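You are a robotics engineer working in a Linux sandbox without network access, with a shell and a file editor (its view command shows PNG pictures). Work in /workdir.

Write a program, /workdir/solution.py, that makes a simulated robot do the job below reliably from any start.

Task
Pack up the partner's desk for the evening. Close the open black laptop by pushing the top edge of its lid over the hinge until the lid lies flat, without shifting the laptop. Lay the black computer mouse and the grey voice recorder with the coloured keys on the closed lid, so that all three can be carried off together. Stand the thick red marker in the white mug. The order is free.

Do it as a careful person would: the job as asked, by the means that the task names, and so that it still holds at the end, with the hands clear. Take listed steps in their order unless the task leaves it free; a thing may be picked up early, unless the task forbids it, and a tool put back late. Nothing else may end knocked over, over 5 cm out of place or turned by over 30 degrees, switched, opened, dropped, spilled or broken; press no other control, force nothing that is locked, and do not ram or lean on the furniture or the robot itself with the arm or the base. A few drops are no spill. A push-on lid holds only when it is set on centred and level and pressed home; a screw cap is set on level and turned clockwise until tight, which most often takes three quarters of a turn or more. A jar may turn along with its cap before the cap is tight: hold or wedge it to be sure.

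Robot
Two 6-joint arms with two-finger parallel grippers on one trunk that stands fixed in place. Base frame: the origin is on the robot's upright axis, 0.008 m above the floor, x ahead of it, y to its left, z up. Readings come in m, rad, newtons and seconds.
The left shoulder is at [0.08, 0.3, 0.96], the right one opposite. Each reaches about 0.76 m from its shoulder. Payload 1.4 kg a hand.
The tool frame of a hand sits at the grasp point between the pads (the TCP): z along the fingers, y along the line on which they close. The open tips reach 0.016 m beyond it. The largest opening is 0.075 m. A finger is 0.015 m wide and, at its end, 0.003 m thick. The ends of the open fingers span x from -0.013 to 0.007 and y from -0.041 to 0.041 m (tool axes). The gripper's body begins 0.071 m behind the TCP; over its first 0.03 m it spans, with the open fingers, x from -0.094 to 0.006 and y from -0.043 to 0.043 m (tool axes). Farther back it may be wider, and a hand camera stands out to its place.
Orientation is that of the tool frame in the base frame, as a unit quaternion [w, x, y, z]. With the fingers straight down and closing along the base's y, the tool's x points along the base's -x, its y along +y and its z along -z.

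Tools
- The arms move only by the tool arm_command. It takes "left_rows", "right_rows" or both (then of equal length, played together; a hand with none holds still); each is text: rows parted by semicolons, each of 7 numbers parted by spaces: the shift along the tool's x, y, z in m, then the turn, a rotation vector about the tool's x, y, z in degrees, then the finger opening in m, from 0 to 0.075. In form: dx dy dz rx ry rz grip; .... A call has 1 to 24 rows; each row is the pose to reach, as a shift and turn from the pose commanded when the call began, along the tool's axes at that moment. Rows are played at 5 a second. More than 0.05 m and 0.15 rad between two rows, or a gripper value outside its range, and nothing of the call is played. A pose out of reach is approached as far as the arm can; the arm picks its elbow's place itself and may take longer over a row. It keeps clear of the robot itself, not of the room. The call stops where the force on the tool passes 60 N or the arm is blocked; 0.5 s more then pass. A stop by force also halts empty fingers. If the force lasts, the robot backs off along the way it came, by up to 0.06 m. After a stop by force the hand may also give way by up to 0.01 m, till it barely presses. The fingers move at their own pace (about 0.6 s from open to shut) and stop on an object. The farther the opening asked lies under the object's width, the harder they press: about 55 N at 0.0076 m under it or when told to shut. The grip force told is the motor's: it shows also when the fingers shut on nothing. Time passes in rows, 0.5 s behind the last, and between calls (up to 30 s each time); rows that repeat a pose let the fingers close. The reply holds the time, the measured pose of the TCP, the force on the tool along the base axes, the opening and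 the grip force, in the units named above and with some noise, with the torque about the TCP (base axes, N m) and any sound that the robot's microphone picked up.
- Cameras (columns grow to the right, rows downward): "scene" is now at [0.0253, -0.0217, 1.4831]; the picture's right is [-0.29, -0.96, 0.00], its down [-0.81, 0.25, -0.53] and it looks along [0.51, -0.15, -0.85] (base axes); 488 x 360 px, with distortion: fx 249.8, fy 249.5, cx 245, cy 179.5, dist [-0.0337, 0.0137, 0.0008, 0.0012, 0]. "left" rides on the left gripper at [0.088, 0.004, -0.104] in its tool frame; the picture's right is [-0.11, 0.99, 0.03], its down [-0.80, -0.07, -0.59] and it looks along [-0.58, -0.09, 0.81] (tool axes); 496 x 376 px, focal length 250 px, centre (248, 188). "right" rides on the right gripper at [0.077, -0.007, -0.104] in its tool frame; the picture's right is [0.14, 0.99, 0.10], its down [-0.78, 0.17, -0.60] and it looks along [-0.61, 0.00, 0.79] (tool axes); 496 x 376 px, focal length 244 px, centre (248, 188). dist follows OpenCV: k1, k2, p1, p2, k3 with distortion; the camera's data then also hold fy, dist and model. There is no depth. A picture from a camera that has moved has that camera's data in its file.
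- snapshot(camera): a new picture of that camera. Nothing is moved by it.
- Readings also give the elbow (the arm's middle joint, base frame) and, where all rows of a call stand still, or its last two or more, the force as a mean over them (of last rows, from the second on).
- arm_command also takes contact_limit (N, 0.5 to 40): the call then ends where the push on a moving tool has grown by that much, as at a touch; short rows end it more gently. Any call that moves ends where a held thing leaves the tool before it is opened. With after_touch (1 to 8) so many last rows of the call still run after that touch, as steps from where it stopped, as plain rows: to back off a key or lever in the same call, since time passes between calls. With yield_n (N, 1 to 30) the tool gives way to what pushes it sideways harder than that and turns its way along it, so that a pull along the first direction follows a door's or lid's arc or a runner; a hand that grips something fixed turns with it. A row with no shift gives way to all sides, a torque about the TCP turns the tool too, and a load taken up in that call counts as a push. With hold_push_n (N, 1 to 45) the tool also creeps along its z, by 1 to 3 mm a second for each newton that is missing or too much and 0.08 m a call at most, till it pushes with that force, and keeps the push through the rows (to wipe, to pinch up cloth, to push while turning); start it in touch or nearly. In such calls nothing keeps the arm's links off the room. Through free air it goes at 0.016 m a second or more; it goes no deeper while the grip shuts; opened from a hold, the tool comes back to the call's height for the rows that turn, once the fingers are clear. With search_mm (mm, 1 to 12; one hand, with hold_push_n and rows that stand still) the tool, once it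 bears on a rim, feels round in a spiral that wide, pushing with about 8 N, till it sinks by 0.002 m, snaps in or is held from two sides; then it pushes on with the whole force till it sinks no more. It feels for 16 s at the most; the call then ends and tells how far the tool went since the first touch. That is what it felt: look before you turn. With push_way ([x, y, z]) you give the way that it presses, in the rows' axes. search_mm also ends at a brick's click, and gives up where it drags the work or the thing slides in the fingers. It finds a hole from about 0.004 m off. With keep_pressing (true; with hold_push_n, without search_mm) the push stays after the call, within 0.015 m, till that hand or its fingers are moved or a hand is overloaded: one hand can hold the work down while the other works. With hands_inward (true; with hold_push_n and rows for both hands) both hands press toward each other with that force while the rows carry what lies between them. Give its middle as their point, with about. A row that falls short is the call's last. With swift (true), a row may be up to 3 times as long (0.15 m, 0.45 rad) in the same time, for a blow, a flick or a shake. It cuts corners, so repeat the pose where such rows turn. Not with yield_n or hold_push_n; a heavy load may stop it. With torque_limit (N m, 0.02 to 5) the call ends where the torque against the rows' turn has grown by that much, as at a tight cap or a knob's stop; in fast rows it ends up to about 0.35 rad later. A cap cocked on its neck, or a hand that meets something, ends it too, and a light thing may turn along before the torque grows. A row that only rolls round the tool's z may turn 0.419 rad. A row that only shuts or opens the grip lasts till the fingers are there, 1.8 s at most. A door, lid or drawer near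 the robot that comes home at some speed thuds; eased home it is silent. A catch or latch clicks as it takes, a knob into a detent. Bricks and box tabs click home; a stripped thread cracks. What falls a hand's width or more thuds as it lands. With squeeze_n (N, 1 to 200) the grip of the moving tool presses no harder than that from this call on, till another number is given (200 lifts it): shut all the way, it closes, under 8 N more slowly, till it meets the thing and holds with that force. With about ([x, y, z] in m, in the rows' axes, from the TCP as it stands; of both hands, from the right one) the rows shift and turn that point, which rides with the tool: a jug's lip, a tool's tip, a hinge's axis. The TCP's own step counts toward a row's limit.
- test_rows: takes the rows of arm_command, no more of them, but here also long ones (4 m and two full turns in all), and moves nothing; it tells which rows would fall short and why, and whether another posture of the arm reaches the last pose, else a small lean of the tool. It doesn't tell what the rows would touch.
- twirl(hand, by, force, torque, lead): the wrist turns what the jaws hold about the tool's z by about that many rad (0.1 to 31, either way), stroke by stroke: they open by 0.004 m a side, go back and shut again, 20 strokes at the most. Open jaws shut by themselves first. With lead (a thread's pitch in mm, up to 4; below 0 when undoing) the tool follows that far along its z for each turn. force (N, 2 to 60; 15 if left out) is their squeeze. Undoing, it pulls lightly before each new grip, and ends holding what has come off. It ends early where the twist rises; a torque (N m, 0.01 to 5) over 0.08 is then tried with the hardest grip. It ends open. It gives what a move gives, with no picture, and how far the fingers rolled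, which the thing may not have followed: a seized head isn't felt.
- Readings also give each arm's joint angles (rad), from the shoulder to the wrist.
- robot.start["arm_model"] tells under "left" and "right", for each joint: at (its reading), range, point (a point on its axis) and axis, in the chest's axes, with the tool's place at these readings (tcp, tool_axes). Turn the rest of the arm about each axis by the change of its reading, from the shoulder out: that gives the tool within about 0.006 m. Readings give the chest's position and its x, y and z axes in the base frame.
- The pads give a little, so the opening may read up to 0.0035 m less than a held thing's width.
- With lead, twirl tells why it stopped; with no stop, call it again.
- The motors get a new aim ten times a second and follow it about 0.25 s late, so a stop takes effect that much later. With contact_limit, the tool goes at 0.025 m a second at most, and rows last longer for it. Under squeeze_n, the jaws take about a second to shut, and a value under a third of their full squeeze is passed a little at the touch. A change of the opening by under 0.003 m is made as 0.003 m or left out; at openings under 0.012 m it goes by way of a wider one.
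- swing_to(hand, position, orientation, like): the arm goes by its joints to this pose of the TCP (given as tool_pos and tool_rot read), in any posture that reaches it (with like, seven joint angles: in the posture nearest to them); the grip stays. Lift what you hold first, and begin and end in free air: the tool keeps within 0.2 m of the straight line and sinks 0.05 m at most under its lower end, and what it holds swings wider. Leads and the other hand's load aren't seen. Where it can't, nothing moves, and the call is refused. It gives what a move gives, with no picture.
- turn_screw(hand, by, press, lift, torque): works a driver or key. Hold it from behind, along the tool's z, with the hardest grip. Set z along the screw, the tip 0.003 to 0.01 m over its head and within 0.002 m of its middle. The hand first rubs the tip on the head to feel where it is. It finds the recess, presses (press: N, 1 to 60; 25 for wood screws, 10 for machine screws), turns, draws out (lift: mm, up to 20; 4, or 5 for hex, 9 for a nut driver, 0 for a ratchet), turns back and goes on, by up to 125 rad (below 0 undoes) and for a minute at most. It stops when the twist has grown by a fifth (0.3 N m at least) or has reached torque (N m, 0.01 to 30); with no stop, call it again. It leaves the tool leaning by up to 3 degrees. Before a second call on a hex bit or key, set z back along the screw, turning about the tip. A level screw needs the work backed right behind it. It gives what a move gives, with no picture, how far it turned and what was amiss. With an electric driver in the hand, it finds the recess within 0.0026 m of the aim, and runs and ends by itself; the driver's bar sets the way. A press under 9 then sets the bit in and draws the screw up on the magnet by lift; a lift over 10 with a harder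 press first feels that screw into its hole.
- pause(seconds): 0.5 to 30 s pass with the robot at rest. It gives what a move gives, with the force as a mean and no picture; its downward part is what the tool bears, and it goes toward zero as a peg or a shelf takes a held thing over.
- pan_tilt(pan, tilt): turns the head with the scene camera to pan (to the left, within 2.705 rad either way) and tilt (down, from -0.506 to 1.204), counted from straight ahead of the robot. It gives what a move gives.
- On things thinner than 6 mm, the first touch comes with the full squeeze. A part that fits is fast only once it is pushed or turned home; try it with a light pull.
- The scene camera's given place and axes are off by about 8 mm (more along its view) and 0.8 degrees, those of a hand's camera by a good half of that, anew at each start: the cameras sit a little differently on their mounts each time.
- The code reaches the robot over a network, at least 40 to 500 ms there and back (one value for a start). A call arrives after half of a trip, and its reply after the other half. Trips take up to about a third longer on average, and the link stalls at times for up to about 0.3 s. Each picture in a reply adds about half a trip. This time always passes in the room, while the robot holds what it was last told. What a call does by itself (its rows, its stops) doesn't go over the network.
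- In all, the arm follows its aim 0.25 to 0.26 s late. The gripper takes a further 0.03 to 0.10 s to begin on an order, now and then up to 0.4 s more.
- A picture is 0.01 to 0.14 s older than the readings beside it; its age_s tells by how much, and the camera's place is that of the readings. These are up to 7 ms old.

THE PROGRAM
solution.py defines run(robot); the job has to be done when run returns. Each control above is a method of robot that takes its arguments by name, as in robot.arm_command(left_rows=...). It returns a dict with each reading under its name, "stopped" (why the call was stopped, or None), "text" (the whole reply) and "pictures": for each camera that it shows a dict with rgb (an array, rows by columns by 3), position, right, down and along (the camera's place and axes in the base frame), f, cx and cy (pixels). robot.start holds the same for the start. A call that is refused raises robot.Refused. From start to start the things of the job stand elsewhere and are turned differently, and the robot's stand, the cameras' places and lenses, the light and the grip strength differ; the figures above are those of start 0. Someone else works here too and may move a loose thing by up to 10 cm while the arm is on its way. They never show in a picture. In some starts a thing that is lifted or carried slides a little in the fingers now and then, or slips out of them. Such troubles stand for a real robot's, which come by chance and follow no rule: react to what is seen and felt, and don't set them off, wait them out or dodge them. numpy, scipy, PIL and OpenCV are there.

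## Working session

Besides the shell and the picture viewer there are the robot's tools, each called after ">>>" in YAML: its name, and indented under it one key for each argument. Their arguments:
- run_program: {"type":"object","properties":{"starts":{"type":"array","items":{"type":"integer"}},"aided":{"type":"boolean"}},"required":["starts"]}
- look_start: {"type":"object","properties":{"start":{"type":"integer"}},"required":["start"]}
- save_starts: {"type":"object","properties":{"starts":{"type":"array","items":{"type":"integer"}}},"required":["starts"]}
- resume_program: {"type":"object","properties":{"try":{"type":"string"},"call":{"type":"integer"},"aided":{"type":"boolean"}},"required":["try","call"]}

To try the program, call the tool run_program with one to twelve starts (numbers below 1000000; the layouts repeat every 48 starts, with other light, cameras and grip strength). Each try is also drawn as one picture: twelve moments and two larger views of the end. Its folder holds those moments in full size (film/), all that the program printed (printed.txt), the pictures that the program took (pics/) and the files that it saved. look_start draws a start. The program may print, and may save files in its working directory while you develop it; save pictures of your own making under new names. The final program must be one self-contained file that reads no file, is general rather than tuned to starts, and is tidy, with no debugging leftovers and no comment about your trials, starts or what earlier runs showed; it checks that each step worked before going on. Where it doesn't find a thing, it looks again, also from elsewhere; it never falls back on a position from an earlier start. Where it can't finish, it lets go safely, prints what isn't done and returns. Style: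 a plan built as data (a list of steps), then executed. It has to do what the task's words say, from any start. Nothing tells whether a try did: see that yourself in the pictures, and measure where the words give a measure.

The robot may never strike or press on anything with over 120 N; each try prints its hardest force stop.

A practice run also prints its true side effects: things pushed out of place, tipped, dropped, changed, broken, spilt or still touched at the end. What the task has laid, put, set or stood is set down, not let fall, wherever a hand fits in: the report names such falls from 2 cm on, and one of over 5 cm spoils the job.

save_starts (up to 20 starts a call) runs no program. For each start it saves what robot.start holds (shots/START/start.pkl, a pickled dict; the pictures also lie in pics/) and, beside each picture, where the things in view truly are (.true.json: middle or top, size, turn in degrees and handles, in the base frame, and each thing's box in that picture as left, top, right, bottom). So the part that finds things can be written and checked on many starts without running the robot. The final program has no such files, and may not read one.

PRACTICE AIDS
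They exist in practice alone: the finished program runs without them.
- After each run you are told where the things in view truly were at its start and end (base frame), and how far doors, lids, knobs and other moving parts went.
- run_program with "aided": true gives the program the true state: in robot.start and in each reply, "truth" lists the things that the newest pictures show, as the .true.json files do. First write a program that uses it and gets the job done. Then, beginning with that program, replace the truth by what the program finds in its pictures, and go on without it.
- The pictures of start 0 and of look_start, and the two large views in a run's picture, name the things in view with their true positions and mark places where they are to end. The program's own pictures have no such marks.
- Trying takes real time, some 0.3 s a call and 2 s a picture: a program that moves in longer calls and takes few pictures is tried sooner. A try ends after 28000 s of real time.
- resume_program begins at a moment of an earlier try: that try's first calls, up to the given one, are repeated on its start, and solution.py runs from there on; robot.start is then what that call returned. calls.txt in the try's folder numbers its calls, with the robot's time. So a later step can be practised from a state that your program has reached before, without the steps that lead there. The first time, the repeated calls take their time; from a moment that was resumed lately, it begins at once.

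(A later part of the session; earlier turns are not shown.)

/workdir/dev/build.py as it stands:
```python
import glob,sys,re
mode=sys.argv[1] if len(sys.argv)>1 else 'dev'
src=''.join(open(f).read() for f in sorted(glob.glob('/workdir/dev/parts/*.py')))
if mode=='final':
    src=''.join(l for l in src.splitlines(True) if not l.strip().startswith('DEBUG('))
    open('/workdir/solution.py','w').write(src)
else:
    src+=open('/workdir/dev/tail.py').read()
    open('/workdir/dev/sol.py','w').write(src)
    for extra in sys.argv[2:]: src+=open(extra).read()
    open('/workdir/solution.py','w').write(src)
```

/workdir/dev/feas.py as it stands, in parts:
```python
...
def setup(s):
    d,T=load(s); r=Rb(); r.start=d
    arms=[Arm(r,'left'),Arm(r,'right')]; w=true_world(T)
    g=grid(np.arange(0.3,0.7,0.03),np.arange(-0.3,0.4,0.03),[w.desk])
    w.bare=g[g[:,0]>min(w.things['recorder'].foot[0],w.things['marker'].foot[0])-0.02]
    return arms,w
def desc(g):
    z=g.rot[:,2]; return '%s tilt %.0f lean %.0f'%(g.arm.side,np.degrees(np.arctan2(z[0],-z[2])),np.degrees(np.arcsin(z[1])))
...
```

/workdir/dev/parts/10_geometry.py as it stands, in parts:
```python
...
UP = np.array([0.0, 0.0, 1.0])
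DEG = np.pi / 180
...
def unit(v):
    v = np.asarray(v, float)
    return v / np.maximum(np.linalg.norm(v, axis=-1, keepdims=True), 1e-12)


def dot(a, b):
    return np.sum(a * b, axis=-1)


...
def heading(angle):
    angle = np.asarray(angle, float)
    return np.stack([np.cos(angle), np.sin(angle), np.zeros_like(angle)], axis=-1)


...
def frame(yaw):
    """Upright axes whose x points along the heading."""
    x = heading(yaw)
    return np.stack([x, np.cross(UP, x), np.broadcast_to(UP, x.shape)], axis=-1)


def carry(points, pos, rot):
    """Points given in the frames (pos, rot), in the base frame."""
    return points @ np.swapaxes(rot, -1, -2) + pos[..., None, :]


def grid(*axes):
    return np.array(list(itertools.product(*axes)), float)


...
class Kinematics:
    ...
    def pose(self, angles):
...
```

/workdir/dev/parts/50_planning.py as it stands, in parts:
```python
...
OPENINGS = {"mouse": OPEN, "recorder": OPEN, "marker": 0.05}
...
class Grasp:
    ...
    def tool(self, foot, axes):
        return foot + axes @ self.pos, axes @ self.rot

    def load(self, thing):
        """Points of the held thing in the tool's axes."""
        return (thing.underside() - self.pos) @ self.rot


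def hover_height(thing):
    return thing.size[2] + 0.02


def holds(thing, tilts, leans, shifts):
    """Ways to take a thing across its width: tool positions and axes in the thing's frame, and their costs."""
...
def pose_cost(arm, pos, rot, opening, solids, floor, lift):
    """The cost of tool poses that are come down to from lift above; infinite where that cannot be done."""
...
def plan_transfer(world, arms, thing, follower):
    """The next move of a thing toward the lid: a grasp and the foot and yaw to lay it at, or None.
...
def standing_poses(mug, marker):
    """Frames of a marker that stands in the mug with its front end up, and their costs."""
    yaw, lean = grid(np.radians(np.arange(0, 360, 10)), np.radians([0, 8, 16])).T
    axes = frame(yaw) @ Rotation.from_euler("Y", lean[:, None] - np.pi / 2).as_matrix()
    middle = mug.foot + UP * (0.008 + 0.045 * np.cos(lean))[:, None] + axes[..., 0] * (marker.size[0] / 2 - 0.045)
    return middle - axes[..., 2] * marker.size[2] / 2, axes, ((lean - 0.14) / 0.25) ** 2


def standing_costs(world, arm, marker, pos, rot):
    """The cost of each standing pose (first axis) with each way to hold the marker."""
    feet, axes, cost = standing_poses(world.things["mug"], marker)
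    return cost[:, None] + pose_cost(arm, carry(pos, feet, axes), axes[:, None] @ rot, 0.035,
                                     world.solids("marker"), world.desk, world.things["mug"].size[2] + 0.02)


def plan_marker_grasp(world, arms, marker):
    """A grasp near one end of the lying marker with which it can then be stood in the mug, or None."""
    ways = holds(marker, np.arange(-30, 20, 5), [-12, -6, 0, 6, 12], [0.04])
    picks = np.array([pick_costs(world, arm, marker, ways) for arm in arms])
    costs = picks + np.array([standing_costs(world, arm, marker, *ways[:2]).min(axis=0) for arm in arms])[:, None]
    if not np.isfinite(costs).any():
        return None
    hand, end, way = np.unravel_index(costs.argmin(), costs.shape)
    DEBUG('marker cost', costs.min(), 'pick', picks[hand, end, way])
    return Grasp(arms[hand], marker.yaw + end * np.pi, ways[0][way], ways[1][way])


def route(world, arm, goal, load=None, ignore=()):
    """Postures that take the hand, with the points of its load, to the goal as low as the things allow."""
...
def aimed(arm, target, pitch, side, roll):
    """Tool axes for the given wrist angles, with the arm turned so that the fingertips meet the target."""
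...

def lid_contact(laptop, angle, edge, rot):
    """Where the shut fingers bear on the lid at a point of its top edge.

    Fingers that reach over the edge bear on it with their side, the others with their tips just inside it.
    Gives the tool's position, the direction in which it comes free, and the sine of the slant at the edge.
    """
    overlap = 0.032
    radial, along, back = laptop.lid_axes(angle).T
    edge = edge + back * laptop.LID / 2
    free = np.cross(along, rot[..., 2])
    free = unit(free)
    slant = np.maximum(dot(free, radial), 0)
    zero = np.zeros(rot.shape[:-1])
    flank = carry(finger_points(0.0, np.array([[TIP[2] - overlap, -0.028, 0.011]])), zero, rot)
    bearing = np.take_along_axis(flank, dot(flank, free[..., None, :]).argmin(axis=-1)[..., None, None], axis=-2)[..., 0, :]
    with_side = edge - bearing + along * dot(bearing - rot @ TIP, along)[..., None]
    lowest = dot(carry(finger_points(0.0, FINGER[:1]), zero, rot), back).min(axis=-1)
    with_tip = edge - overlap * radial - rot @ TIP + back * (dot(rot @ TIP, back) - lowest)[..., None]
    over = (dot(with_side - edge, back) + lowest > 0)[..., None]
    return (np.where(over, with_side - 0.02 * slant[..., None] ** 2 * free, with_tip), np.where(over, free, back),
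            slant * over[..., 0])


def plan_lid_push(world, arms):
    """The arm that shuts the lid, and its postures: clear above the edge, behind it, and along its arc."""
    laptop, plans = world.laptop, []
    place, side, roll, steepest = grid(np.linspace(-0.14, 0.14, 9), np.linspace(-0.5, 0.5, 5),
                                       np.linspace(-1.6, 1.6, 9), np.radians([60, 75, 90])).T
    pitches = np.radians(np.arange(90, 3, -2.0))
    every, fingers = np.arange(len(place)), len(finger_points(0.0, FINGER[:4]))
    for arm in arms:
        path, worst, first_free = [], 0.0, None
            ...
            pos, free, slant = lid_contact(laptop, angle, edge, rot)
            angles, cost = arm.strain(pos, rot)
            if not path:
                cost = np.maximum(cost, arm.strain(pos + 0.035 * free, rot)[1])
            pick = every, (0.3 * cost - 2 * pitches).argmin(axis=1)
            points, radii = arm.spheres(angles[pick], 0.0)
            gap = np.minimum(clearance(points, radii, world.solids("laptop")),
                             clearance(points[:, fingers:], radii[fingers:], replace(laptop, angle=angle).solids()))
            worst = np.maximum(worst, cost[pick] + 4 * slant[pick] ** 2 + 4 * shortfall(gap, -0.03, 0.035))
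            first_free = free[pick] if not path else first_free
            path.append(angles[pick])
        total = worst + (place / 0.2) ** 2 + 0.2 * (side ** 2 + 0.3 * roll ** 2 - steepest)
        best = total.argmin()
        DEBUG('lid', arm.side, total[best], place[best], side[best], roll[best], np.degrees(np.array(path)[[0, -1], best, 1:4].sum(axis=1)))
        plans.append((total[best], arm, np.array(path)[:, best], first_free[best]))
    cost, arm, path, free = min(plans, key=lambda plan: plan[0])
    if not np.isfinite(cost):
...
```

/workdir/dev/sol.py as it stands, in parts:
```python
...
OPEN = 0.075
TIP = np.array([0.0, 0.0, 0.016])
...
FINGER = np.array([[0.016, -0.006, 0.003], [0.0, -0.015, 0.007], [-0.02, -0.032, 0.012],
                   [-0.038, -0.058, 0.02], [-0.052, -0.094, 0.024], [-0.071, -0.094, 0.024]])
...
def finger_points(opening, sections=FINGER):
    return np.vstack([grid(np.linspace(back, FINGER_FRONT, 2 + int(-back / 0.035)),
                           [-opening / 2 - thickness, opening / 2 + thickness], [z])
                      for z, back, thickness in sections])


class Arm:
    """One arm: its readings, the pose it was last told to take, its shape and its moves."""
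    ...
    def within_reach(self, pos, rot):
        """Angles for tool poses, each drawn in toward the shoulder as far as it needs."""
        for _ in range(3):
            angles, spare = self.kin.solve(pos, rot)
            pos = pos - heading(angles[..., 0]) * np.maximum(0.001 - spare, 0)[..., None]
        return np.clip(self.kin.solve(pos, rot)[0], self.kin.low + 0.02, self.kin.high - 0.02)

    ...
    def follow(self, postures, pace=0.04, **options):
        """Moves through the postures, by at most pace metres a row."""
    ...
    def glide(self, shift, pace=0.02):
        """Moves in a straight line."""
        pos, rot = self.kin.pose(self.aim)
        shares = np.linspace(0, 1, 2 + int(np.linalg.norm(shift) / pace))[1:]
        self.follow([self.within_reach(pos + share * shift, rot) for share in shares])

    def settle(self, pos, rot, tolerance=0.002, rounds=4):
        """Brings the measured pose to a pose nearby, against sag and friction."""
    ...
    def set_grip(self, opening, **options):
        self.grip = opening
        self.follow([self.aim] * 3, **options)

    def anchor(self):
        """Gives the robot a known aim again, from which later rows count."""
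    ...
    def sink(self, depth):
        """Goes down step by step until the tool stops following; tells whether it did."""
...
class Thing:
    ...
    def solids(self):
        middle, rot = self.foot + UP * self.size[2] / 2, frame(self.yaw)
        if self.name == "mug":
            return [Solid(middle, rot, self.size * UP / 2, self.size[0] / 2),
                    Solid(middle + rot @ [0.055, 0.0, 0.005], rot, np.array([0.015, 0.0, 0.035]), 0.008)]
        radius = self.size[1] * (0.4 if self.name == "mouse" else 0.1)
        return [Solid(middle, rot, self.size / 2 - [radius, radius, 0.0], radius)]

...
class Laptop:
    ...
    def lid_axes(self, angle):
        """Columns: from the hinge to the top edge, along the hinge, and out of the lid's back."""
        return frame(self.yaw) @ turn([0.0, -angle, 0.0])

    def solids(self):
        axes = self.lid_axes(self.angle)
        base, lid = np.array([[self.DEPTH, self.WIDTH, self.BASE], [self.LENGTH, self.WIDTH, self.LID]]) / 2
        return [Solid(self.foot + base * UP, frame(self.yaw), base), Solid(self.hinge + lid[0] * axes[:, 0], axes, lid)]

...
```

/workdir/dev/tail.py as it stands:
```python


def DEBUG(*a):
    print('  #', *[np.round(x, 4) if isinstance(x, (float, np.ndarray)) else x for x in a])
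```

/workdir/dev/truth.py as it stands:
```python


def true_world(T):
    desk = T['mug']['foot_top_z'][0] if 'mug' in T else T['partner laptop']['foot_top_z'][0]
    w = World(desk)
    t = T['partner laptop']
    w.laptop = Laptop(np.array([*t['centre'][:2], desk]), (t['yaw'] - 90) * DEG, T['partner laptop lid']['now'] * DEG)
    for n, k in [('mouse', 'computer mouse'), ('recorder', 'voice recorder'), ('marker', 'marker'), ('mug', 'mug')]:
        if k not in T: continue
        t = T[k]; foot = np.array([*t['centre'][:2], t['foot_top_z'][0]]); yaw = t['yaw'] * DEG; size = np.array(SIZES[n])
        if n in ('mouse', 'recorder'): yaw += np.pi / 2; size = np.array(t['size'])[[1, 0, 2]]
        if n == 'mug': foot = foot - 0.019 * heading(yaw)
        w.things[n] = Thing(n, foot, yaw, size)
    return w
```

```bash
cd /workdir/dev; python3 - <<'E'
f='parts/50_planning.py'; s=open(f).read()
a=s.index('def lid_contact'); b=s.index('def plan_lid_push')
s=s[:a]+'''def lid_contact(laptop, angle, edge, rot):
    """Where the shut fingers bear on the lid at a point of its top edge.

    Fingers that reach over the edge bear on it with their side, the others with their tips just inside it.
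    Gives the tool's position, the direction in which it comes free, and the angle between the fingers and the lid.
    """
    overlap = 0.032
    radial, along, back = laptop.lid_axes(angle).T
    edge = edge + back * laptop.LID / 2
    free = unit(np.cross(along, rot[..., 2]))
    tips = carry(finger_points(0.0, FINGER[:1]), -rot @ TIP, rot)
    flank = carry(finger_points(0.0, np.array([[TIP[2] - overlap, -0.028, 0.011]])), -rot @ TIP, rot)
    bearing = np.take_along_axis(flank, dot(flank, free[..., None, :]).argmin(axis=-1)[..., None, None], axis=-2)
    taper = dot(tips - bearing, free[..., None, :]).min(axis=-1) / overlap
    over = dot(tips - bearing, back).min(axis=-1) > 0
    slant = over * np.maximum(np.arctan2(dot(free, radial), dot(free, back)) + taper, 0)
    bearing = bearing[..., 0, :] - along * dot(bearing, along)
    with_side = edge - bearing - 0.02 * np.sin(slant)[..., None] ** 2 * free
    with_tip = edge - overlap * radial - back * dot(tips, back).min(axis=-1)[..., None]
    return np.where(over[..., None], with_side, with_tip) - rot @ TIP, np.where(over[..., None], free, back), slant


'''+s[b:]
s=s.replace("4 * slant[pick] ** 2","2 * slant[pick] ** 2")
s=s.replace("""    ways = holds(marker, np.arange(-30, 20, 5), [-12, -6, 0, 6, 12], [0.04])
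""","""    pos, rot, cost = holds(marker, np.arange(-30, 50, 7.5), [-12, -6, 0, 6, 12], [-0.042, 0.042])
    ends = frame(np.pi * (pos[:, 0] < 0))
    ways = (ends @ pos[..., None])[..., 0], ends @ rot, cost
""")
open(f,'w').write(s)
E
cat > parts/60_steps.py <<'E'


# ---------------------------------------------------------------- the steps


class Job:
    """The steps of the job, each of which checks its own outcome."""

    def __init__(self, robot):
        self.robot = robot
        self.arms = [Arm(robot, "left"), Arm(robot, "right")]
        self.eyes = Eyes(robot, self.arms)
        self.world = None

    def travel(self, arm, pos, rot, load=None, ignore=()):
        arm.follow(route(self.world, arm, arm.within_reach(pos, rot), load, ignore), pace=0.04 if load is None else 0.025)

    def survey(self):
        for arm in self.arms:
            if np.abs(arm.aim - arm.rest).max() > 0.1:
                arm.follow(route(self.world, arm, arm.rest))
        self.world = self.eyes.survey(self.world)

    def clear_view(self):
        for arm in self.arms:
            arm.anchor()
            arm.follow([arm.rest])
        self.survey()

    def shut_lid(self):
        arm, above, behind, path = plan_lid_push(self.world, self.arms)
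        arm.set_grip(0.0)
        arm.follow(route(self.world, arm, above))
        arm.follow([behind], pace=0.02)
        for part in np.array_split(path, 8):
            arm.follow(part, pace=0.012)
            DEBUG('lid', (arm.pos - arm.kin.pose(arm.aim)[0]) * 1000, arm.reply[arm.side + '_force'], self.eyes.lid(arm))
        DEBUG('sink', arm.sink(0.02), (arm.pos + arm.rot @ TIP)[2] - self.world.desk, arm.reply[arm.side + '_force'])
        arm.glide(0.08 * UP)
        self.survey()

    def pick(self, grasp, thing):
        arm, lift = grasp.arm, hover_height(thing)
        arm.set_grip(OPENINGS[thing.name])
        pos, rot = grasp.tool(thing.foot, frame(grasp.yaw))
        self.travel(arm, pos + (lift + 0.03) * UP, rot)
        self.eyes.peek(arm)
        arm.glide(-0.03 * UP)
        arm.settle(pos + lift * UP, rot)
        DEBUG('hover', (arm.pos - pos - lift * UP) * 1000)
        self.eyes.peek(arm)
        arm.glide(-(lift - 0.008) * UP)
        arm.settle(pos, rot, rounds=2)
        DEBUG('down', (arm.pos - pos) * 1000, arm.reply[arm.side + '_force'])
        self.eyes.peek(arm)
        arm.set_grip(0.0)
        DEBUG('grip', arm.width)
        arm.glide(0.045 * UP)
        DEBUG('lifted', arm.width)
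        self.eyes.peek(arm)

    def lay_on_lid(self, name, follower):
        for _ in range(3):
            thing = self.world.things[name]
            if thing.foot[2] > self.world.desk + 0.01:
                return
            plan = plan_transfer(self.world, self.arms, thing, self.world.things.get(follower))
            if plan is None:
                self.drag(thing)
                self.survey()
                continue
            grasp, foot, yaw = plan
            arm = grasp.arm
            self.pick(grasp, thing)
            pos, rot = grasp.tool(foot, frame(yaw))
            self.travel(arm, pos + 0.025 * UP, rot, grasp.load(thing), [name])
            DEBUG('sink', arm.sink(0.04), (arm.pos - pos) * 1000, arm.reply[arm.side + '_force'], arm.width)
            arm.set_grip(OPEN)
            arm.glide((hover_height(thing) + 0.02) * UP)
            self.survey()
            DEBUG('laid', (self.world.things[name].foot - foot) * 1000)

    def drag(self, thing):
        arm = min(self.arms, key=lambda arm: np.linalg.norm(thing.foot - arm.kin.base))
        top = thing.foot + thing.size * UP
        pitch, side, roll = grid(np.radians(np.arange(10, 91, 2.5)), [-0.4, 0, 0.4], np.linspace(-1.6, 1.6, 9)).T
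        rot = aimed(arm, top, pitch, side, roll)
        cost = pose_cost(arm, top - rot @ TIP, rot, 0.0, self.world.solids(thing.name), self.world.desk, 0.03) - 3 * pitch
        rot = rot[cost.argmin()]
        DEBUG('drag', arm.side, cost.min(), pitch[cost.argmin()], roll[cost.argmin()])
        arm.set_grip(0.0)
        self.travel(arm, top - rot @ TIP + 0.03 * UP, rot)
        arm.settle(top - rot @ TIP + 0.025 * UP, rot)
        self.eyes.peek(arm)
        DEBUG('sink', arm.sink(0.04), (arm.pos + rot @ TIP - top) * 1000, arm.reply[arm.side + '_force'])
        for _ in range(4):
            arm.glide(-0.025 * heading(arm.aim[0]), pace=0.008)
            DEBUG('dragged', (arm.pos + rot @ TIP - top) * 1000, arm.reply[arm.side + '_force'], self.eyes.now(arm).things[thing.name].foot - thing.foot)
        self.eyes.peek(arm)
        arm.glide(0.06 * UP)

    def stand_marker(self):
        marker, mug = self.world.things["marker"], self.world.things["mug"]
        grasp = plan_marker_grasp(self.world, self.arms, marker)
        arm = grasp.arm
        self.pick(grasp, marker)
        feet, axes, _ = standing_poses(mug, marker)
        best = standing_costs(self.world, arm, marker, grasp.pos[None], grasp.rot[None]).argmin()
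        pos, rot = grasp.tool(feet[best], axes[best])
        self.travel(arm, pos + (mug.size[2] + 0.02) * UP, rot, grasp.load(marker), ["marker"])
        arm.settle(pos + (mug.size[2] + 0.02) * UP, rot, 0.004)
        self.eyes.peek(arm)
        self.eyes.survey(self.world)
        arm.glide(-mug.size[2] * UP)
        DEBUG('sink', arm.sink(0.025), (arm.pos - pos) * 1000, arm.reply[arm.side + '_force'], arm.width)
        self.eyes.peek(arm)
        arm.set_grip(0.035)
        arm.glide(0.06 * unit(UP - rot[:, 2]))
        self.survey()


def run(robot):
    job = Job(robot)
    for name, *args in [("clear_view",), ("shut_lid",), ("lay_on_lid", "recorder", "mouse"), ("lay_on_lid", "mouse", None), ("stand_marker",)]:
        DEBUG(name, args)
        try:
            getattr(job, name)(*args)
        except Setback as setback:
            print(setback)
            for arm in job.arms:
                arm.glide(0.05 * UP)
                arm.anchor()
            job.survey()
E
cat >> tail.py <<'E'


_run = run


def run(robot):
    import pickle, traceback
    log = [('start', {}, robot.start)]

    class Logged:
        Refused, start = robot.Refused, robot.start

        def __getattr__(self, name):
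            def call(**kw):
                reply = getattr(robot, name)(**kw)
                log.append((name, kw, reply))
                extra = [l for l in reply['text'].splitlines() if not l.startswith(('left_', 'right_', 'left joints', 'right joints', 'chest', 'head', 'time', 'taken', 'truth'))]
                if extra: DEBUG('call', len(log) - 1, extra)
                return reply
            return call
    import io, contextlib, sys
    buf = io.StringIO()
    try:
        with contextlib.redirect_stdout(buf):
            try:
                _run(Logged())
            except Exception:
                print(traceback.format_exc())
                raise
    finally:
        open('debug.txt', 'w').write(buf.getvalue())
        print(''.join(l for l in buf.getvalue().splitlines(True) if not l.startswith('  #')), end='')
        pickle.dump(log, open('log.pkl', 'wb'))
E
cat > eyes_truth.py <<'E'


class Eyes:
    def __init__(self, robot, arms):
        self.robot = robot; self.T = {t['name']: t for t in robot.start['truth']}

    def survey(self, world):
        if world is None:
            self.robot.pan_tilt(pan=0.0, tilt=0.95)
        r = self.robot.snapshot(camera='scene'); self.T.update({t['name']: t for t in r['truth']})
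        w = true_world(self.T)
        g = grid(np.arange(0.3, 0.6, 0.03), np.arange(-0.3, 0.4, 0.03), [w.desk])
        w.bare = world.bare if world else g[g[:, 0] > w.things['recorder'].foot[0] - 0.02]
        return w

    def now(self, arm):
        self.T.update({t['name']: t for t in arm.reply['truth']}); return true_world(self.T)

    def lid(self, arm):
        l = self.now(arm).laptop; return round(l.angle / DEG, 1), l.foot[:2]

    def peek(self, arm):
        self.robot.snapshot(camera=arm.side)
E
python3 build.py dev truth.py eyes_truth.py; python3 - <<'E'
from feas import *
out=[]
sol.DEBUG=lambda *a: out.append(' '.join(x if isinstance(x,str) else str(np.round(x,2)) for x in a[1:]))
for s in [0,1,3,4,5,7,8,16,17,21,30,34]:
    arms,w=setup(s); out.clear(); t=time.time()
    arm,above,behind,path=plan_lid_push(w,arms)
    w.laptop.angle=0; w.things.pop('mouse'); w.things.pop('recorder')
    g=plan_marker_grasp(w,arms,w.things['marker'])
    print(s,'%.1f'%(time.time()-t),' | '.join(out),g and desc(g))
E
```

```text
0 3.9 left 7.64 0.14 -0.5 -1.2 [ 8.06 85.33] | right -0.2 0.0 -0.5 0.4 [75.16 76.8 ] | 2.38 pick 1.79 left tilt 0 lean -6
1 3.6 left 3.3 0.11 -0.5 -1.2 [34.16 91.36] | right -0.14 0.04 -0.25 0.8 [75.25 75.81] | 0.85 pick 0.34 left tilt -30 lean 0
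3 3.7 left inf -0.14 -0.5 -1.6 [59.54 58.55] | right 2.37 0.04 0.0 0.0 [40. 90.] | 0.57 pick 0.0 left tilt 0 lean 0
4 3.5 left 7.77 -0.14 0.25 1.2 [ 6.03 86.59] | right 3.63 0.07 0.0 0.0 [24. 90.] | 0.58 pick 0.0 left tilt 0 lean 0
5 3.5 left 10.11 -0.14 0.0 -1.6 [ 4. 90.] | right 1.99 0.07 0.0 0.4 [46. 90.] | 6.41 pick 2.58 left tilt -30 lean 12
7 3.7 left 3.74 0.14 -0.5 -1.2 [32.15 91.56] | right -0.21 0.0 -0.5 0.0 [74.9  76.66] | 0.85 pick 0.34 left tilt -30 lean 0
8 3.7 left 8.38 -0.14 0.25 1.2 [ 6.03 84.65] | right 8.19 0.11 0.0 0.0 [ 4. 90.] | 0.57 pick 0.0 left tilt 0 lean 0
16 3.8 left 8.76 -0.14 0.0 -1.6 [ 4. 90.] | right 3.58 0.07 0.0 0.0 [28. 90.] | 0.85 pick 0.34 left tilt -30 lean 0
17 3.6 left 5.22 0.14 -0.5 -1.2 [18.11 91.32] | right -0.17 0.04 -0.5 0.4 [75.2  76.77] | 1.08 pick 0.34 left tilt -30 lean 0
21 3.9 left inf -0.14 -0.5 -1.6 [60.11 60.38] | right 1.61 0.14 -0.5 0.4 [44.32 91.86] | 2.1 pick 0.19 left tilt -22 lean 0
30 3.8 left 8.41 0.14 -0.25 -1.2 [ 6.03 88.59] | right -0.03 0.0 -0.5 0.8 [58.21 65.68] | 0.95 pick 0.53 left tilt -38 lean 0
34 3.8 left inf -0.14 -0.5 -1.6 [60.33 32.67] | right 0.15 0.07 -0.5 0.0 [50.46 79.91] | 2.3 pick 0.75 left tilt -22 lean -6
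```

>>> run_program:
  starts: [8,4,6,2]
  aided: true

```text
start 8: the program crashed; ended at 1 s after 2 calls; force stops 0; side effects: none; picture: runs/006_start8/film.png
truly, at the start (base frame, m): partner laptop lid middle [0.741, -0.101, 0.897], turned to 105.0 degrees (shut 0.0, open 105.0); computer mouse middle [0.625, 0.131, 0.78], turned 71.0 degrees; partner laptop middle [0.589, -0.122, 0.767], turned -82.0 degrees; voice recorder middle [0.452, 0.141, 0.77], turned -100.0 degrees; marker middle [0.422, 0.315, 0.768], turned -117.0 degrees; mug middle [0.593, 0.291, 0.807], turned 78.0 degrees; voice recorder play key middle [0.405, 0.15, 0.783], slid to -0.0 (shut 0.0, open 0.002); voice recorder stop key middle [0.426, 0.146, 0.783], slid to -0.0 (shut 0.0, open 0.002); voice recorder record key middle [0.448, 0.142, 0.783], slid to -0.0 (shut 0.0, open 0.002); partner laptop print key middle [0.654, -0.264, 0.774], slid to -0.0 (shut 0.0, open 0.002); partner laptop power key middle [0.706, -0.256, 0.774], slid to -0.0 (shut 0.0, open 0.002); summons sheet middle [0.765, 0.515, 0.76], its own corners [[0.599, 0.591, 0.76], [0.638, 0.384, 0.76], [0.93, 0.44, 0.76], [0.891, 0.646, 0.76]], 100% lying open
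truly, at the end (base frame, m): partner laptop lid middle [0.741, -0.101, 0.897], turned to 105.0 degrees (shut 0.0, open 105.0); computer mouse middle [0.625, 0.131, 0.78], turned 71.0 degrees; partner laptop middle [0.589, -0.122, 0.767], turned -82.0 degrees; voice recorder middle [0.452, 0.141, 0.77], turned -100.0 degrees; marker middle [0.422, 0.315, 0.768], turned -117.0 degrees; mug middle [0.593, 0.291, 0.807], turned 78.0 degrees; voice recorder play key middle [0.405, 0.15, 0.783], slid to -0.0 (shut 0.0, open 0.002); voice recorder stop key middle [0.426, 0.146, 0.783], slid to -0.0 (shut 0.0, open 0.002); voice recorder record key middle [0.448, 0.142, 0.783], slid to -0.0 (shut 0.0, open 0.002); partner laptop print key middle [0.654, -0.264, 0.774], slid to -0.0 (shut 0.0, open 0.002); partner laptop power key middle [0.706, -0.256, 0.774], slid to -0.0 (shut 0.0, open 0.002); summons sheet middle [0.765, 0.515, 0.76], its own corners [[0.599, 0.591, 0.76], [0.638, 0.384, 0.76], [0.93, 0.44, 0.76], [0.891, 0.646, 0.76]], 100% lying open
truly, parts that move: partner laptop lid turns from 0 (shut) to 105 (open) degrees: 105 at the start, 105 to 105 on the way, 105 at the end; voice recorder play key slides from 0 (shut) to 2 (open) mm: -0 at the start, -0 to -0 on the way, -0 at the end; voice recorder stop key slides from 0 (shut) to 2 (open) mm: -0 at the start, -0 to -0 on the way, -0 at the end; voice recorder record key slides from 0 (shut) to 2 (open) mm: -0 at the start, -0 to -0 on the way, -0 at the end; partner laptop print key slides from 0 (shut) to 2 (open) mm: -0 at the start, -0 to -0 on the way, -0 at the end; partner laptop power key slides from 0 (shut) to 2 (open) mm: -0 at the start, -0 to -0 on the way, -0 at the end
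Traceback (most recent call last):
  File "solution.py", line 810, in run
    _run(Logged())
    ~~~~^^^^^^^^^^
  File "solution.py", line 774, in run
    getattr(job, name)(*args)
    ~~~~~~~~~~~~~~~~~~^^^^^^^
  File "solution.py", line 674, in clear_view
    arm.follow([arm.rest])
    ~~~~~~~~~~^^^^^^^^^^^^
  File "solution.py", line 234, in follow
    self.reply = self.robot.arm_command(**{self.side + "_rows": self.rows(part)}, **options)
                 ~~~~~~~~~~~~~~~~~~~~~~^^^^^^^^^^^^^^^^^^^^^^^^^^^^^^^^^^^^^^^^^^^^^^^^^^^^^
  File "solution.py", line 799, in call
    reply = getattr(robot, name)(**kw)
Refused: 0.0752 is not a number from 0 to 0.075

Traceback (most recent call last):
  File "solution.py", line 810, in run
    _run(Logged())
    ~~~~^^^^^^^^^^
  File "solution.py", line 774, in run
    getattr(job, name)(*args)
    ~~~~~~~~~~~~~~~~~~^^^^^^^
  File "solution.py", line 674, in clear_view
    arm.follow([arm.rest])
    ~~~~~~~~~~^^^^^^^^^^^^
  File "solution.py", line 234, in follow
    self.reply = self.robot.arm_command(**{self.side + "_rows": self.rows(part)}, **options)
                 ~~~~~~~~~~~~~~~~~~~~~~^^^^^^^^^^^^^^^^^^^^^^^^^^^^^^^^^^^^^^^^^^^^^^^^^^^^^
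  File "solution.py", line 799, in call
    reply = getattr(robot, name)(**kw)
Refused: 0.0752 is not a number from 0 to 0.075

start 4: the program ran to its end; ended at 166 s after 112 calls; force stops 0; side effects: partner laptop was pushed out of place; picture: runs/006_start4/film.png
truly, at the start (base frame, m): partner laptop lid middle [0.682, -0.181, 0.898], turned to 101.5 degrees (shut 0.0, open 105.0); computer mouse middle [0.642, 0.173, 0.776], turned 101.0 degrees; partner laptop middle [0.536, -0.175, 0.766], turned -92.0 degrees; voice recorder middle [0.458, 0.126, 0.769], turned 97.0 degrees; marker middle [0.517, 0.249, 0.767], turned -71.0 degrees; mug middle [0.624, 0.305, 0.806], turned 178.0 degrees; partner laptop print key middle [0.574, -0.326, 0.772], slid to -0.0 (shut 0.0, open 0.002); voice recorder record key middle [0.462, 0.127, 0.782], slid to -0.0 (shut 0.0, open 0.002); voice recorder stop key middle [0.483, 0.13, 0.782], slid to -0.0 (shut 0.0, open 0.002); voice recorder play key middle [0.505, 0.132, 0.782], slid to -0.0 (shut 0.0, open 0.002); partner laptop power key middle [0.628, -0.328, 0.772], slid to -0.0 (shut 0.0, open 0.002)
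truly, at the end (base frame, m): partner laptop lid middle [0.6, -0.197, 0.898], turned to 101.3 degrees (shut 0.0, open 105.0); computer mouse middle [0.453, -0.197, 0.791], turned 60.0 degrees; partner laptop middle [0.459, -0.162, 0.766], turned -104.0 degrees; voice recorder middle [0.485, -0.07, 0.784], turned 77.0 degrees; marker middle [0.621, 0.304, 0.834], turned 30.0 degrees; mug middle [0.624, 0.305, 0.806], turned 178.0 degrees; partner laptop print key middle [0.465, -0.317, 0.772], slid to -0.0 (shut 0.0, open 0.002); partner laptop power key middle [0.517, -0.33, 0.772], slid to -0.0 (shut 0.0, open 0.002)
truly, parts that move: partner laptop lid turns from 0 (shut) to 105 (open) degrees: 101.5 at the start, 101.3 to 101.5 on the way, 101.3 at the end; partner laptop print key slides from 0 (shut) to 2 (open) mm: -0 at the start, -0 to -0 on the way, -0 at the end; voice recorder record key slides from 0 (shut) to 2 (open) mm: -0 at the start, -0 to -0 on the way, -0 at the end; voice recorder stop key slides from 0 (shut) to 2 (open) mm: -0 at the start, -0 to -0 on the way, -0 at the end; voice recorder play key slides from 0 (shut) to 2 (open) mm: -0 at the start, -0 to -0 on the way, -0 at the end; partner laptop power key slides from 0 (shut) to 2 (open) mm: -0 at the start, -0 to -0 on the way, -0 at the end
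the right arm was stopped: stopped in row 6 (right hand): the arm was blocked (hand on something outside); the commanded pose is now the measured one

start 6: the program ran to its end; ended at 232 s after 135 calls; force stops 0; side effects: none; picture: runs/006_start6/film.png
truly, at the start (base frame, m): partner laptop lid middle [0.564, -0.341, 0.893], turned to 105.0 degrees (shut 0.0, open 105.0); computer mouse middle [0.634, 0.069, 0.773], turned 165.0 degrees; partner laptop middle [0.54, -0.19, 0.762], turned -171.0 degrees; voice recorder middle [0.468, 0.071, 0.766], turned 104.0 degrees; marker middle [0.492, 0.277, 0.764], turned 90.0 degrees; mug middle [0.656, 0.206, 0.802], turned 92.0 degrees; voice recorder record key middle [0.472, 0.071, 0.779], slid to -0.0 (shut 0.0, open 0.002); voice recorder stop key middle [0.493, 0.077, 0.779], slid to -0.0 (shut 0.0, open 0.002); voice recorder play key middle [0.514, 0.082, 0.779], slid to -0.0 (shut 0.0, open 0.002); partner laptop power key middle [0.408, -0.309, 0.769], slid to -0.0 (shut 0.0, open 0.002); partner laptop print key middle [0.399, -0.256, 0.769], slid to -0.0 (shut 0.0, open 0.002); mobile phone middle [0.538, -0.817, 0.759], turned -86.0 degrees; summons sheet middle [0.791, 0.449, 0.755], its own corners [[0.631, 0.535, 0.756], [0.657, 0.327, 0.756], [0.951, 0.363, 0.756], [0.926, 0.571, 0.755]], 100% lying open
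truly, at the end (base frame, m): partner laptop lid middle [0.54, -0.189, 0.776], turned to -0.0 degrees (shut 0.0, open 105.0); computer mouse middle [0.619, -0.171, 0.798], turned 157.0 degrees; partner laptop middle [0.54, -0.19, 0.762], turned -171.0 degrees; voice recorder middle [0.441, -0.213, 0.79], turned -173.0 degrees; marker middle [0.669, 0.184, 0.825], turned -14.0 degrees; mug middle [0.659, 0.205, 0.802], turned 93.0 degrees; voice recorder record key middle [0.44, -0.209, 0.803], slid to -0.0 (shut 0.0, open 0.002); voice recorder stop key middle [0.438, -0.187, 0.803], slid to -0.0 (shut 0.0, open 0.002); voice recorder play key middle [0.435, -0.165, 0.803], slid to -0.0 (shut 0.0, open 0.002)
truly, parts that move: partner laptop lid turns from 0 (shut) to 105 (open) degrees: 105 at the start, -0 to 105 on the way, -0 at the end; voice recorder record key slides from 0 (shut) to 2 (open) mm: -0 at the start, -0 to -0 on the way, -0 at the end; voice recorder stop key slides from 0 (shut) to 2 (open) mm: -0 at the start, -0 to -0 on the way, -0 at the end; voice recorder play key slides from 0 (shut) to 2 (open) mm: -0 at the start, -0 to -0 on the way, -0 at the end; partner laptop power key slides from 0 (shut) to 2 (open) mm: -0 at the start, -0 to -0 on the way, -0 at the end; partner laptop print key slides from 0 (shut) to 2 (open) mm: -0 at the start, -0 to -0 on the way, -0 at the end

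start 2: the program crashed; ended at 190 s after 120 calls; force stops 0; side effects: none; picture: runs/006_start2/film.png
truly, at the start (base frame, m): partner laptop lid middle [0.515, -0.251, 0.894], turned to 104.7 degrees (shut 0.0, open 105.0); computer mouse middle [0.642, 0.13, 0.775], turned -171.0 degrees; partner laptop middle [0.664, -0.223, 0.764], turned 101.0 degrees; voice recorder middle [0.464, 0.117, 0.767], turned 85.0 degrees; marker middle [0.509, 0.232, 0.765], turned -73.0 degrees; mug middle [0.605, 0.26, 0.804], turned 138.0 degrees; voice recorder record key middle [0.468, 0.117, 0.78], slid to -0.0 (shut 0.0, open 0.002); voice recorder stop key middle [0.49, 0.115, 0.78], slid to -0.0 (shut 0.0, open 0.002); voice recorder play key middle [0.512, 0.113, 0.78], slid to -0.0 (shut 0.0, open 0.002); partner laptop power key middle [0.542, -0.094, 0.771], slid to -0.0 (shut 0.0, open 0.002); partner laptop print key middle [0.594, -0.084, 0.771], slid to -0.0 (shut 0.0, open 0.002)
truly, at the end (base frame, m): partner laptop lid middle [0.665, -0.223, 0.778], turned to -0.0 degrees (shut 0.0, open 105.0); computer mouse middle [0.398, 0.245, 0.775], turned 180.0 degrees; partner laptop middle [0.664, -0.223, 0.764], turned 101.0 degrees; voice recorder middle [0.674, -0.271, 0.792], turned 101.0 degrees; marker middle [0.358, 0.24, 0.764], turned -88.0 degrees; mug middle [0.605, 0.262, 0.804], turned 138.0 degrees
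truly, parts that move: partner laptop lid turns from 0 (shut) to 105 (open) degrees: 104.7 at the start, -0 to 104.7 on the way, -0 at the end; voice recorder record key slides from 0 (shut) to 2 (open) mm: -0 at the start, -0 to 0.3 on the way, -0 at the end; voice recorder stop key slides from 0 (shut) to 2 (open) mm: -0 at the start, -0 to -0 on the way, -0 at the end; voice recorder play key slides from 0 (shut) to 2 (open) mm: -0 at the start, -0 to -0 on the way, -0 at the end; partner laptop power key slides from 0 (shut) to 2 (open) mm: -0 at the start, -0 to -0 on the way, -0 at the end; partner laptop print key slides from 0 (shut) to 2 (open) mm: -0 at the start, -0 to -0 on the way, -0 at the end
Traceback (most recent call last):
  File "solution.py", line 810, in run
    _run(Logged())
    ~~~~^^^^^^^^^^
  File "solution.py", line 774, in run
    getattr(job, name)(*args)
    ~~~~~~~~~~~~~~~~~~^^^^^^^
  File "solution.py", line 752, in stand_marker
    arm = grasp.arm
          ^^^^^^^^^
AttributeError: 'NoneType' object has no attribute 'arm'

Traceback (most recent call last):
  File "solution.py", line 810, in run
    _run(Logged())
    ~~~~^^^^^^^^^^
  File "solution.py", line 774, in run
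    getattr(job, name)(*args)
    ~~~~~~~~~~~~~~~~~~^^^^^^^
  File "solution.py", line 752, in stand_marker
    arm = grasp.arm
          ^^^^^^^^^
AttributeError: 'NoneType' object has no attribute 'arm'
```

```bash
cd /workdir; for d in $(ls -d runs/* | tail -4); do echo $d; cat $d/debug.txt | cut -c1-200; done
```

```text
runs/006_start2
  # clear_view []
  # shut_lid []
  # lid left 1.2945 0.14 0.0 -0.4 [54.0081 12.0062]
  # lid right 0.0729 -0.035 0.0 1.2 [75.0002 40.0011]
  # lid [-18.299   -4.1296   0.1383] [-9.3, -1.0, -2.0] (103.4, array([ 0.664, -0.223]))
  # lid [-18.399   -4.4877   1.013 ] [-15.7, -0.1, -5.2] (89.7, array([ 0.664, -0.223]))
  # lid [-10.37    -3.9672  -6.3693] [7.0, -1.0, 4.6] (73.9, array([ 0.664, -0.223]))
  # lid [-10.1664  -3.9034   3.7433] [-16.6, -0.4, -2.5] (60.8, array([ 0.664, -0.223]))
  # lid [-6.1081 -3.0331  5.8429] [4.9, -1.1, 3.2] (46.5, array([ 0.664, -0.223]))
  # lid [-2.6433 -1.9863  8.5004] [-8.2, -0.2, 1.1] (32.8, array([ 0.664, -0.223]))
  # lid [ 0.8207 -1.1155 12.2529] [-17.0, -1.3, 2.6] (19.5, array([ 0.664, -0.223]))
  # lid [ 5.8339 -0.4914 18.208 ] [-11.3, -0.3, 2.5] (7.4, array([ 0.664, -0.223]))
  # sink True 0.0191 [-11.3, -0.4, 5.1]
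  # lay_on_lid ['recorder', 'mouse']
  # transfer cost 1.2455 pick 0.6438 best pick 0.0
  # hover [ 0.4799  0.5418 -1.1462]
  # down [ 5.4799  5.8418 18.7538] [-9.2, -7.0, 13.3]
  # grip 0.0266
  # lifted 0.0266
  # sink True [ 1.2462  0.8034 13.8538] [-1.0, 0.4, 3.1] 0.0266
  # laid [0.4596 1.0814 1.    ]
  # lay_on_lid ['mouse', None]
  # drag left -3.5051 1.1781 1.6
  # sink True [ 6.8466 -2.8903  1.6848] [-1.0, 0.7, 3.7]
  # dragged [-7.7534  6.7097 -0.2152] [5.7, -3.4, 2.5] [-0.003  0.007 -0.007]
  # dragged [-29.5534  17.5097  -0.6152] [5.9, -4.3, 3.0] [-0.025  0.018 -0.007]
  # dragged [-50.6534  28.9097  -1.1152] [4.7, -3.4, 1.6] [-0.046  0.029 -0.007]
  # dragged [-72.9534  39.8097  -1.2152] [4.4, -2.2, 1.9] [-0.068  0.04  -0.007]
  # drag left -4.7006 1.5708 1.6
  # sink True [ 8.3717 -1.0197  9.363 ] [0.0, 0.2, 3.8]
  # dragged [-5.8283  9.9803  8.663 ] [6.0, -4.1, 3.3] [-0.007  0.011  0.   ]
  # dragged [-27.6283  21.7803   8.263 ] [6.9, -4.6, 2.5] [-0.029  0.022  0.   ]
  # dragged [-48.8283  32.1803   7.863 ] [8.5, -3.7, 3.2] [-0.05   0.033  0.   ]
  # dragged [-70.8283  43.0803   7.563 ] [4.5, -2.1, 3.9] [-0.071  0.044  0.   ]
  # drag left -4.7124 1.5708 -1.6
  # sink True [11.7853 -1.2744  5.363 ] [0.7, -0.4, 8.0]
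  # dragged [ 8.6853 -0.0744  4.363 ] [4.8, -1.8, 6.9] [0.003 0.    0.007]
  # dragged [-12.9147   6.2256   4.263 ] [4.2, -1.2, 6.9] [-0.018  0.006  0.007]
  # dragged [-34.5147  11.8256   3.963 ] [5.4, -2.3, 8.2] [-0.039  0.012  0.007]
  # dragged [-55.5147  18.0256   3.663 ] [2.8, -0.8, 7.8] [-0.06   0.018  0.007]
  # stand_marker []
Traceback (most recent call last):
  File "solution.py", line 810, in run
    _run(Logged())
    ~~~~^^^^^^^^^^
  File "solution.py", line 774, in run
    getattr(job, name)(*args)
    ~~~~~~~~~~~~~~~~~~^^^^^^^
  File "solution.py", line 752, in stand_marker
    arm = grasp.arm
          ^^^^^^^^^
AttributeError: 'NoneType' object has no attribute 'arm'

runs/006_start4
  # clear_view []
  # shut_lid []
  # lid left 7.7711 -0.14 0.25 1.2 [ 6.0312 86.5866]
  # lid right 3.6348 0.07 0.0 0.0 [24.0004 90.    ]
  # lid [23.7253 -2.6038 40.5992] [5.5, 0.2, 1.3] (101.5, array([ 0.535, -0.176]))
  # lid [ 37.4935 -13.8329  39.0557] [8.5, -1.6, 3.2] (101.4, array([ 0.508, -0.173]))
  # lid [ 53.8775 -20.912   49.0792] [3.5, -4.3, 2.8] (101.4, array([ 0.478, -0.167]))
  # lid [ 79.2523 -23.4682  69.4177] [10.3, -5.2, 8.4] (101.4, array([ 0.463, -0.164]))
  # lid [108.6401 -22.8245  95.8012] [10.5, -4.8, 14.8] (101.3, array([ 0.458, -0.162]))
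  # call 16 ['stops so far: 1', 'stopped in row 6 (right hand): the arm was blocked (hand on something outside); the commanded pose is now the measured one']
the right arm was stopped: stopped in row 6 (right hand): the arm was blocked (hand on something outside); the commanded pose is now the measured one
  # call 17 ['stops so far: 1']
  # call 18 ['stops so far: 1']
  # call 19 ['stops so far: 1']
  # call 20 ['stops so far: 1']
  # call 21 ['stops so far: 1']
  # call 22 ['stops so far: 1']
  # call 23 ['stops so far: 1']
  # lay_on_lid ['recorder', 'mouse']
  # transfer cost 0.3385 pick 0.3385 best pick 0.0
  # call 25 ['stops so far: 1']
  # call 26 ['stops so far: 1']
  # call 28 ['stops so far: 1']
  # call 29 ['stops so far: 1']
  # hover [-0.1249  0.3231 -0.7564]
  # call 31 ['stops so far: 1']
  # call 32 ['stops so far: 1']
  # down [-0.2249  0.7231 -0.0564] [-0.7, 0.2, 1.3]
  # call 34 ['stops so far: 1']
  # grip 0.0558
  # call 35 ['stops so far: 1']
  # lifted 0.0558
  # call 37 ['stops so far: 1']
  # call 38 ['stops so far: 1']
  # call 39 ['stops so far: 1']
  # call 40 ['stops so far: 1']
  # call 41 ['stops so far: 1']
  # call 42 ['stops so far: 1']
  # call 43 ['stops so far: 1']
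  # call 44 ['stops so far: 1']
  # call 45 ['stops so far: 1']
  # sink True [ 1.3692  0.8334 -6.9564] [-2.5, 3.4, 4.4] 0.0558
  # call 46 ['stops so far: 1']
  # call 47 ['stops so far: 1']
  # call 48 ['stops so far: 1']
  # call 49 ['stops so far: 1']
  # laid [ 1.8078 -5.0296 -9.    ]
  # lay_on_lid ['mouse', None]
  # transfer cost 0.7786 pick 0.7672 best pick 0.5288
  # call 51 ['stops so far: 1']
  # call 52 ['stops so far: 1']
  # call 54 ['stops so far: 1']
  # call 55 ['stops so far: 1']
  # call 56 ['stops so far: 1']
  # hover [ 1.4461 -0.3938  1.0437]
  # call 58 ['stops so far: 1']
  # call 59 ['stops so far: 1']
  # down [-0.7539  0.5062 -0.7563] [4.2, -0.8, 0.5]
  # call 61 ['stops so far: 1']
  # grip 0.0645
  # call 62 ['stops so far: 1']
  # lifted 0.0645
  # call 64 ['stops so far: 1']
  # call 65 ['stops so far: 1']
  # call 66 ['stops so far: 1']
  # call 67 ['stops so far: 1']
  # call 68 ['stops so far: 1']
  # call 69 ['stops so far: 1']
  # call 70 ['stops so far: 1']
  # call 71 ['stops so far: 1']
  # call 72 ['stops so far: 1']
  # call 73 ['stops so far: 1']
  # call 74 ['stops so far: 1']
  # sink True [ 1.2346 -3.4123 -4.6563] [0.4, -2.6, 2.0] 0.0645
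  # call 75 ['stops so far: 1']
  # call 76 ['stops so far: 1']
  # call 77 ['stops so far: 1']
  # call 78 ['stops so far: 1']
  # laid [  0.048  -10.7426  -9.    ]
  # stand_marker []
  # marker cost 0.5757 pick 0.001
  # call 80 ['stops so far: 1']
  # call 81 ['stops so far: 1']
  # call 82 ['stops so far: 1']
  # call 84 ['stops so far: 1']
  # call 85 ['stops so far: 1']
  # hover [0.9261 0.4118 0.6   ]
  # call 87 ['stops so far: 1']
  # call 88 ['stops so far: 1']
  # down [ 0.5261  0.4118 -0.2   ] [3.0, -0.9, 0.6]
  # call 90 ['stops so far: 1']
  # grip 0.0149
  # call 91 ['stops so far: 1']
  # lifted 0.0149
  # call 93 ['stops so far: 1']
  # call 94 ['stops so far: 1']
  # call 95 ['stops so far: 1']
  # call 98 ['stops so far: 1']
  # call 99 ['stops so far: 1']
  # call 100 ['stops so far: 1']
  # call 101 ['stops so far: 1']
  # call 102 ['stops so far: 1']
  # call 103 ['stops so far: 1']
  # call 104 ['stops so far: 1']
  # call 105 ['stops so far: 1']
  # call 106 ['stops so far: 1']
  # sink False [ -2.0809  -0.3369 -16.2507] [1.4, 0.6, 0.9] 0.0146
  # call 108 ['stops so far: 1']
  # call 109 ['stops so far: 1']
  # call 110 ['stops so far: 1']
  # call 111 ['stops so far: 1']
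runs/006_start6
  # clear_view []
  # shut_lid []
  # lid left inf -0.14 -0.5 -1.6 [60.3548 40.8579]
  # lid right -0.0698 0.0 -0.5 0.4 [62.3931 83.9128]
  # lid [  4.0018 -20.236   -0.7771] [6.1, -7.6, 3.7] (98.1, array([ 0.54, -0.19]))
  # lid [  6.9721 -21.9313  -1.9889] [-4.4, -2.6, -1.7] (85.7, array([ 0.54, -0.19]))
  # lid [  7.5472 -18.1533   3.0371] [5.9, -4.4, 3.8] (71.3, array([ 0.54, -0.19]))
  # lid [  7.8864 -15.9989   4.7412] [-6.2, -3.1, -1.6] (57.5, array([ 0.54, -0.19]))
  # lid [  7.0802 -11.9387   6.7307] [-6.2, -2.3, -1.1] (43.3, array([ 0.54, -0.19]))
  # lid [ 6.9226 -8.0016  7.1939] [-4.5, -2.3, 1.0] (29.3, array([ 0.54, -0.19]))
  # lid [ 7.0612 -6.8737 12.7038] [-7.0, -2.6, 2.1] (17.2, array([ 0.54, -0.19]))
  # lid [ 6.135  -3.4709 11.2807] [-1.9, -2.8, 3.5] (3.1, array([ 0.54, -0.19]))
  # call 20 ['heard: thud']
  # sink True 0.0255 [-2.5, -2.1, 6.5]
  # lay_on_lid ['recorder', 'mouse']
  # transfer cost 0.3499 pick 0.1995 best pick 0.0
  # hover [-0.0514 -0.9903 -0.9782]
  # down [0.9486 1.2097 3.4218] [4.0, 4.0, 5.8]
  # grip 0.0555
  # lifted 0.0555
  # sink True [ 3.9806 -0.6425  6.1218] [-0.3, -0.5, 3.6] 0.0555
  # laid [-0.2312 -7.3566  0.    ]
  # lay_on_lid ['mouse', None]
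  # drag left -3.3034 1.1345 1.6
  # sink True [5.678  0.4367 9.4991] [-2.1, 0.9, 3.1]
  # dragged [-8.522   7.9367  8.2991] [8.3, -4.8, 2.4] [-0.003  0.004 -0.007]
  # dragged [-30.122   18.1367   8.0991] [9.5, -4.8, 1.3] [-0.025  0.014 -0.007]
  # dragged [-52.422   28.7367   7.7991] [5.8, -3.6, 1.8] [-0.047  0.025 -0.007]
  # dragged [-74.622   39.4367   7.6991] [6.7, -4.6, 2.1] [-0.069  0.036 -0.007]
  # transfer cost 1.4309 pick 1.4309 best pick 0.6014
  # hover [-0.0333 -0.6311 -0.9552]
  # down [ 0.5667  0.4689 10.7448] [-0.2, -2.4, 7.1]
  # grip 0.0607
  # lifted 0.0607
  # sink True [ 1.592  -0.255   0.4448] [-1.5, -1.0, 4.5] 0.0605
  # laid [4.9234 7.2674 0.    ]
  # stand_marker []
  # marker cost 0.5747 pick 0.0
  # hover [ 0.2 -0.2 -0.5]
  # down [-1.7 -0.9 -1.1] [-1.1, -0.2, 0.8]
  # grip 0.0149
  # lifted 0.0149
  # sink True [ 1.3157 -0.6653 11.7493] [-4.2, -0.4, 3.0] 0.0146
runs/006_start8
  # clear_view []
Traceback (most recent call last):
  File "solution.py", line 810, in run
    _run(Logged())
    ~~~~^^^^^^^^^^
  File "solution.py", line 774, in run
    getattr(job, name)(*args)
    ~~~~~~~~~~~~~~~~~~^^^^^^^
  File "solution.py", line 674, in clear_view
    arm.follow([arm.rest])
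    ~~~~~~~~~~^^^^^^^^^^^^
  File "solution.py", line 234, in follow
    self.reply = self.robot.arm_command(**{self.side + "_rows": self.rows(part)}, **options)
                 ~~~~~~~~~~~~~~~~~~~~~~^^^^^^^^^^^^^^^^^^^^^^^^^^^^^^^^^^^^^^^^^^^^^^^^^^^^^
  File "solution.py", line 799, in call
    reply = getattr(robot, name)(**kw)
Refused: 0.0752 is not a number from 0 to 0.075
```

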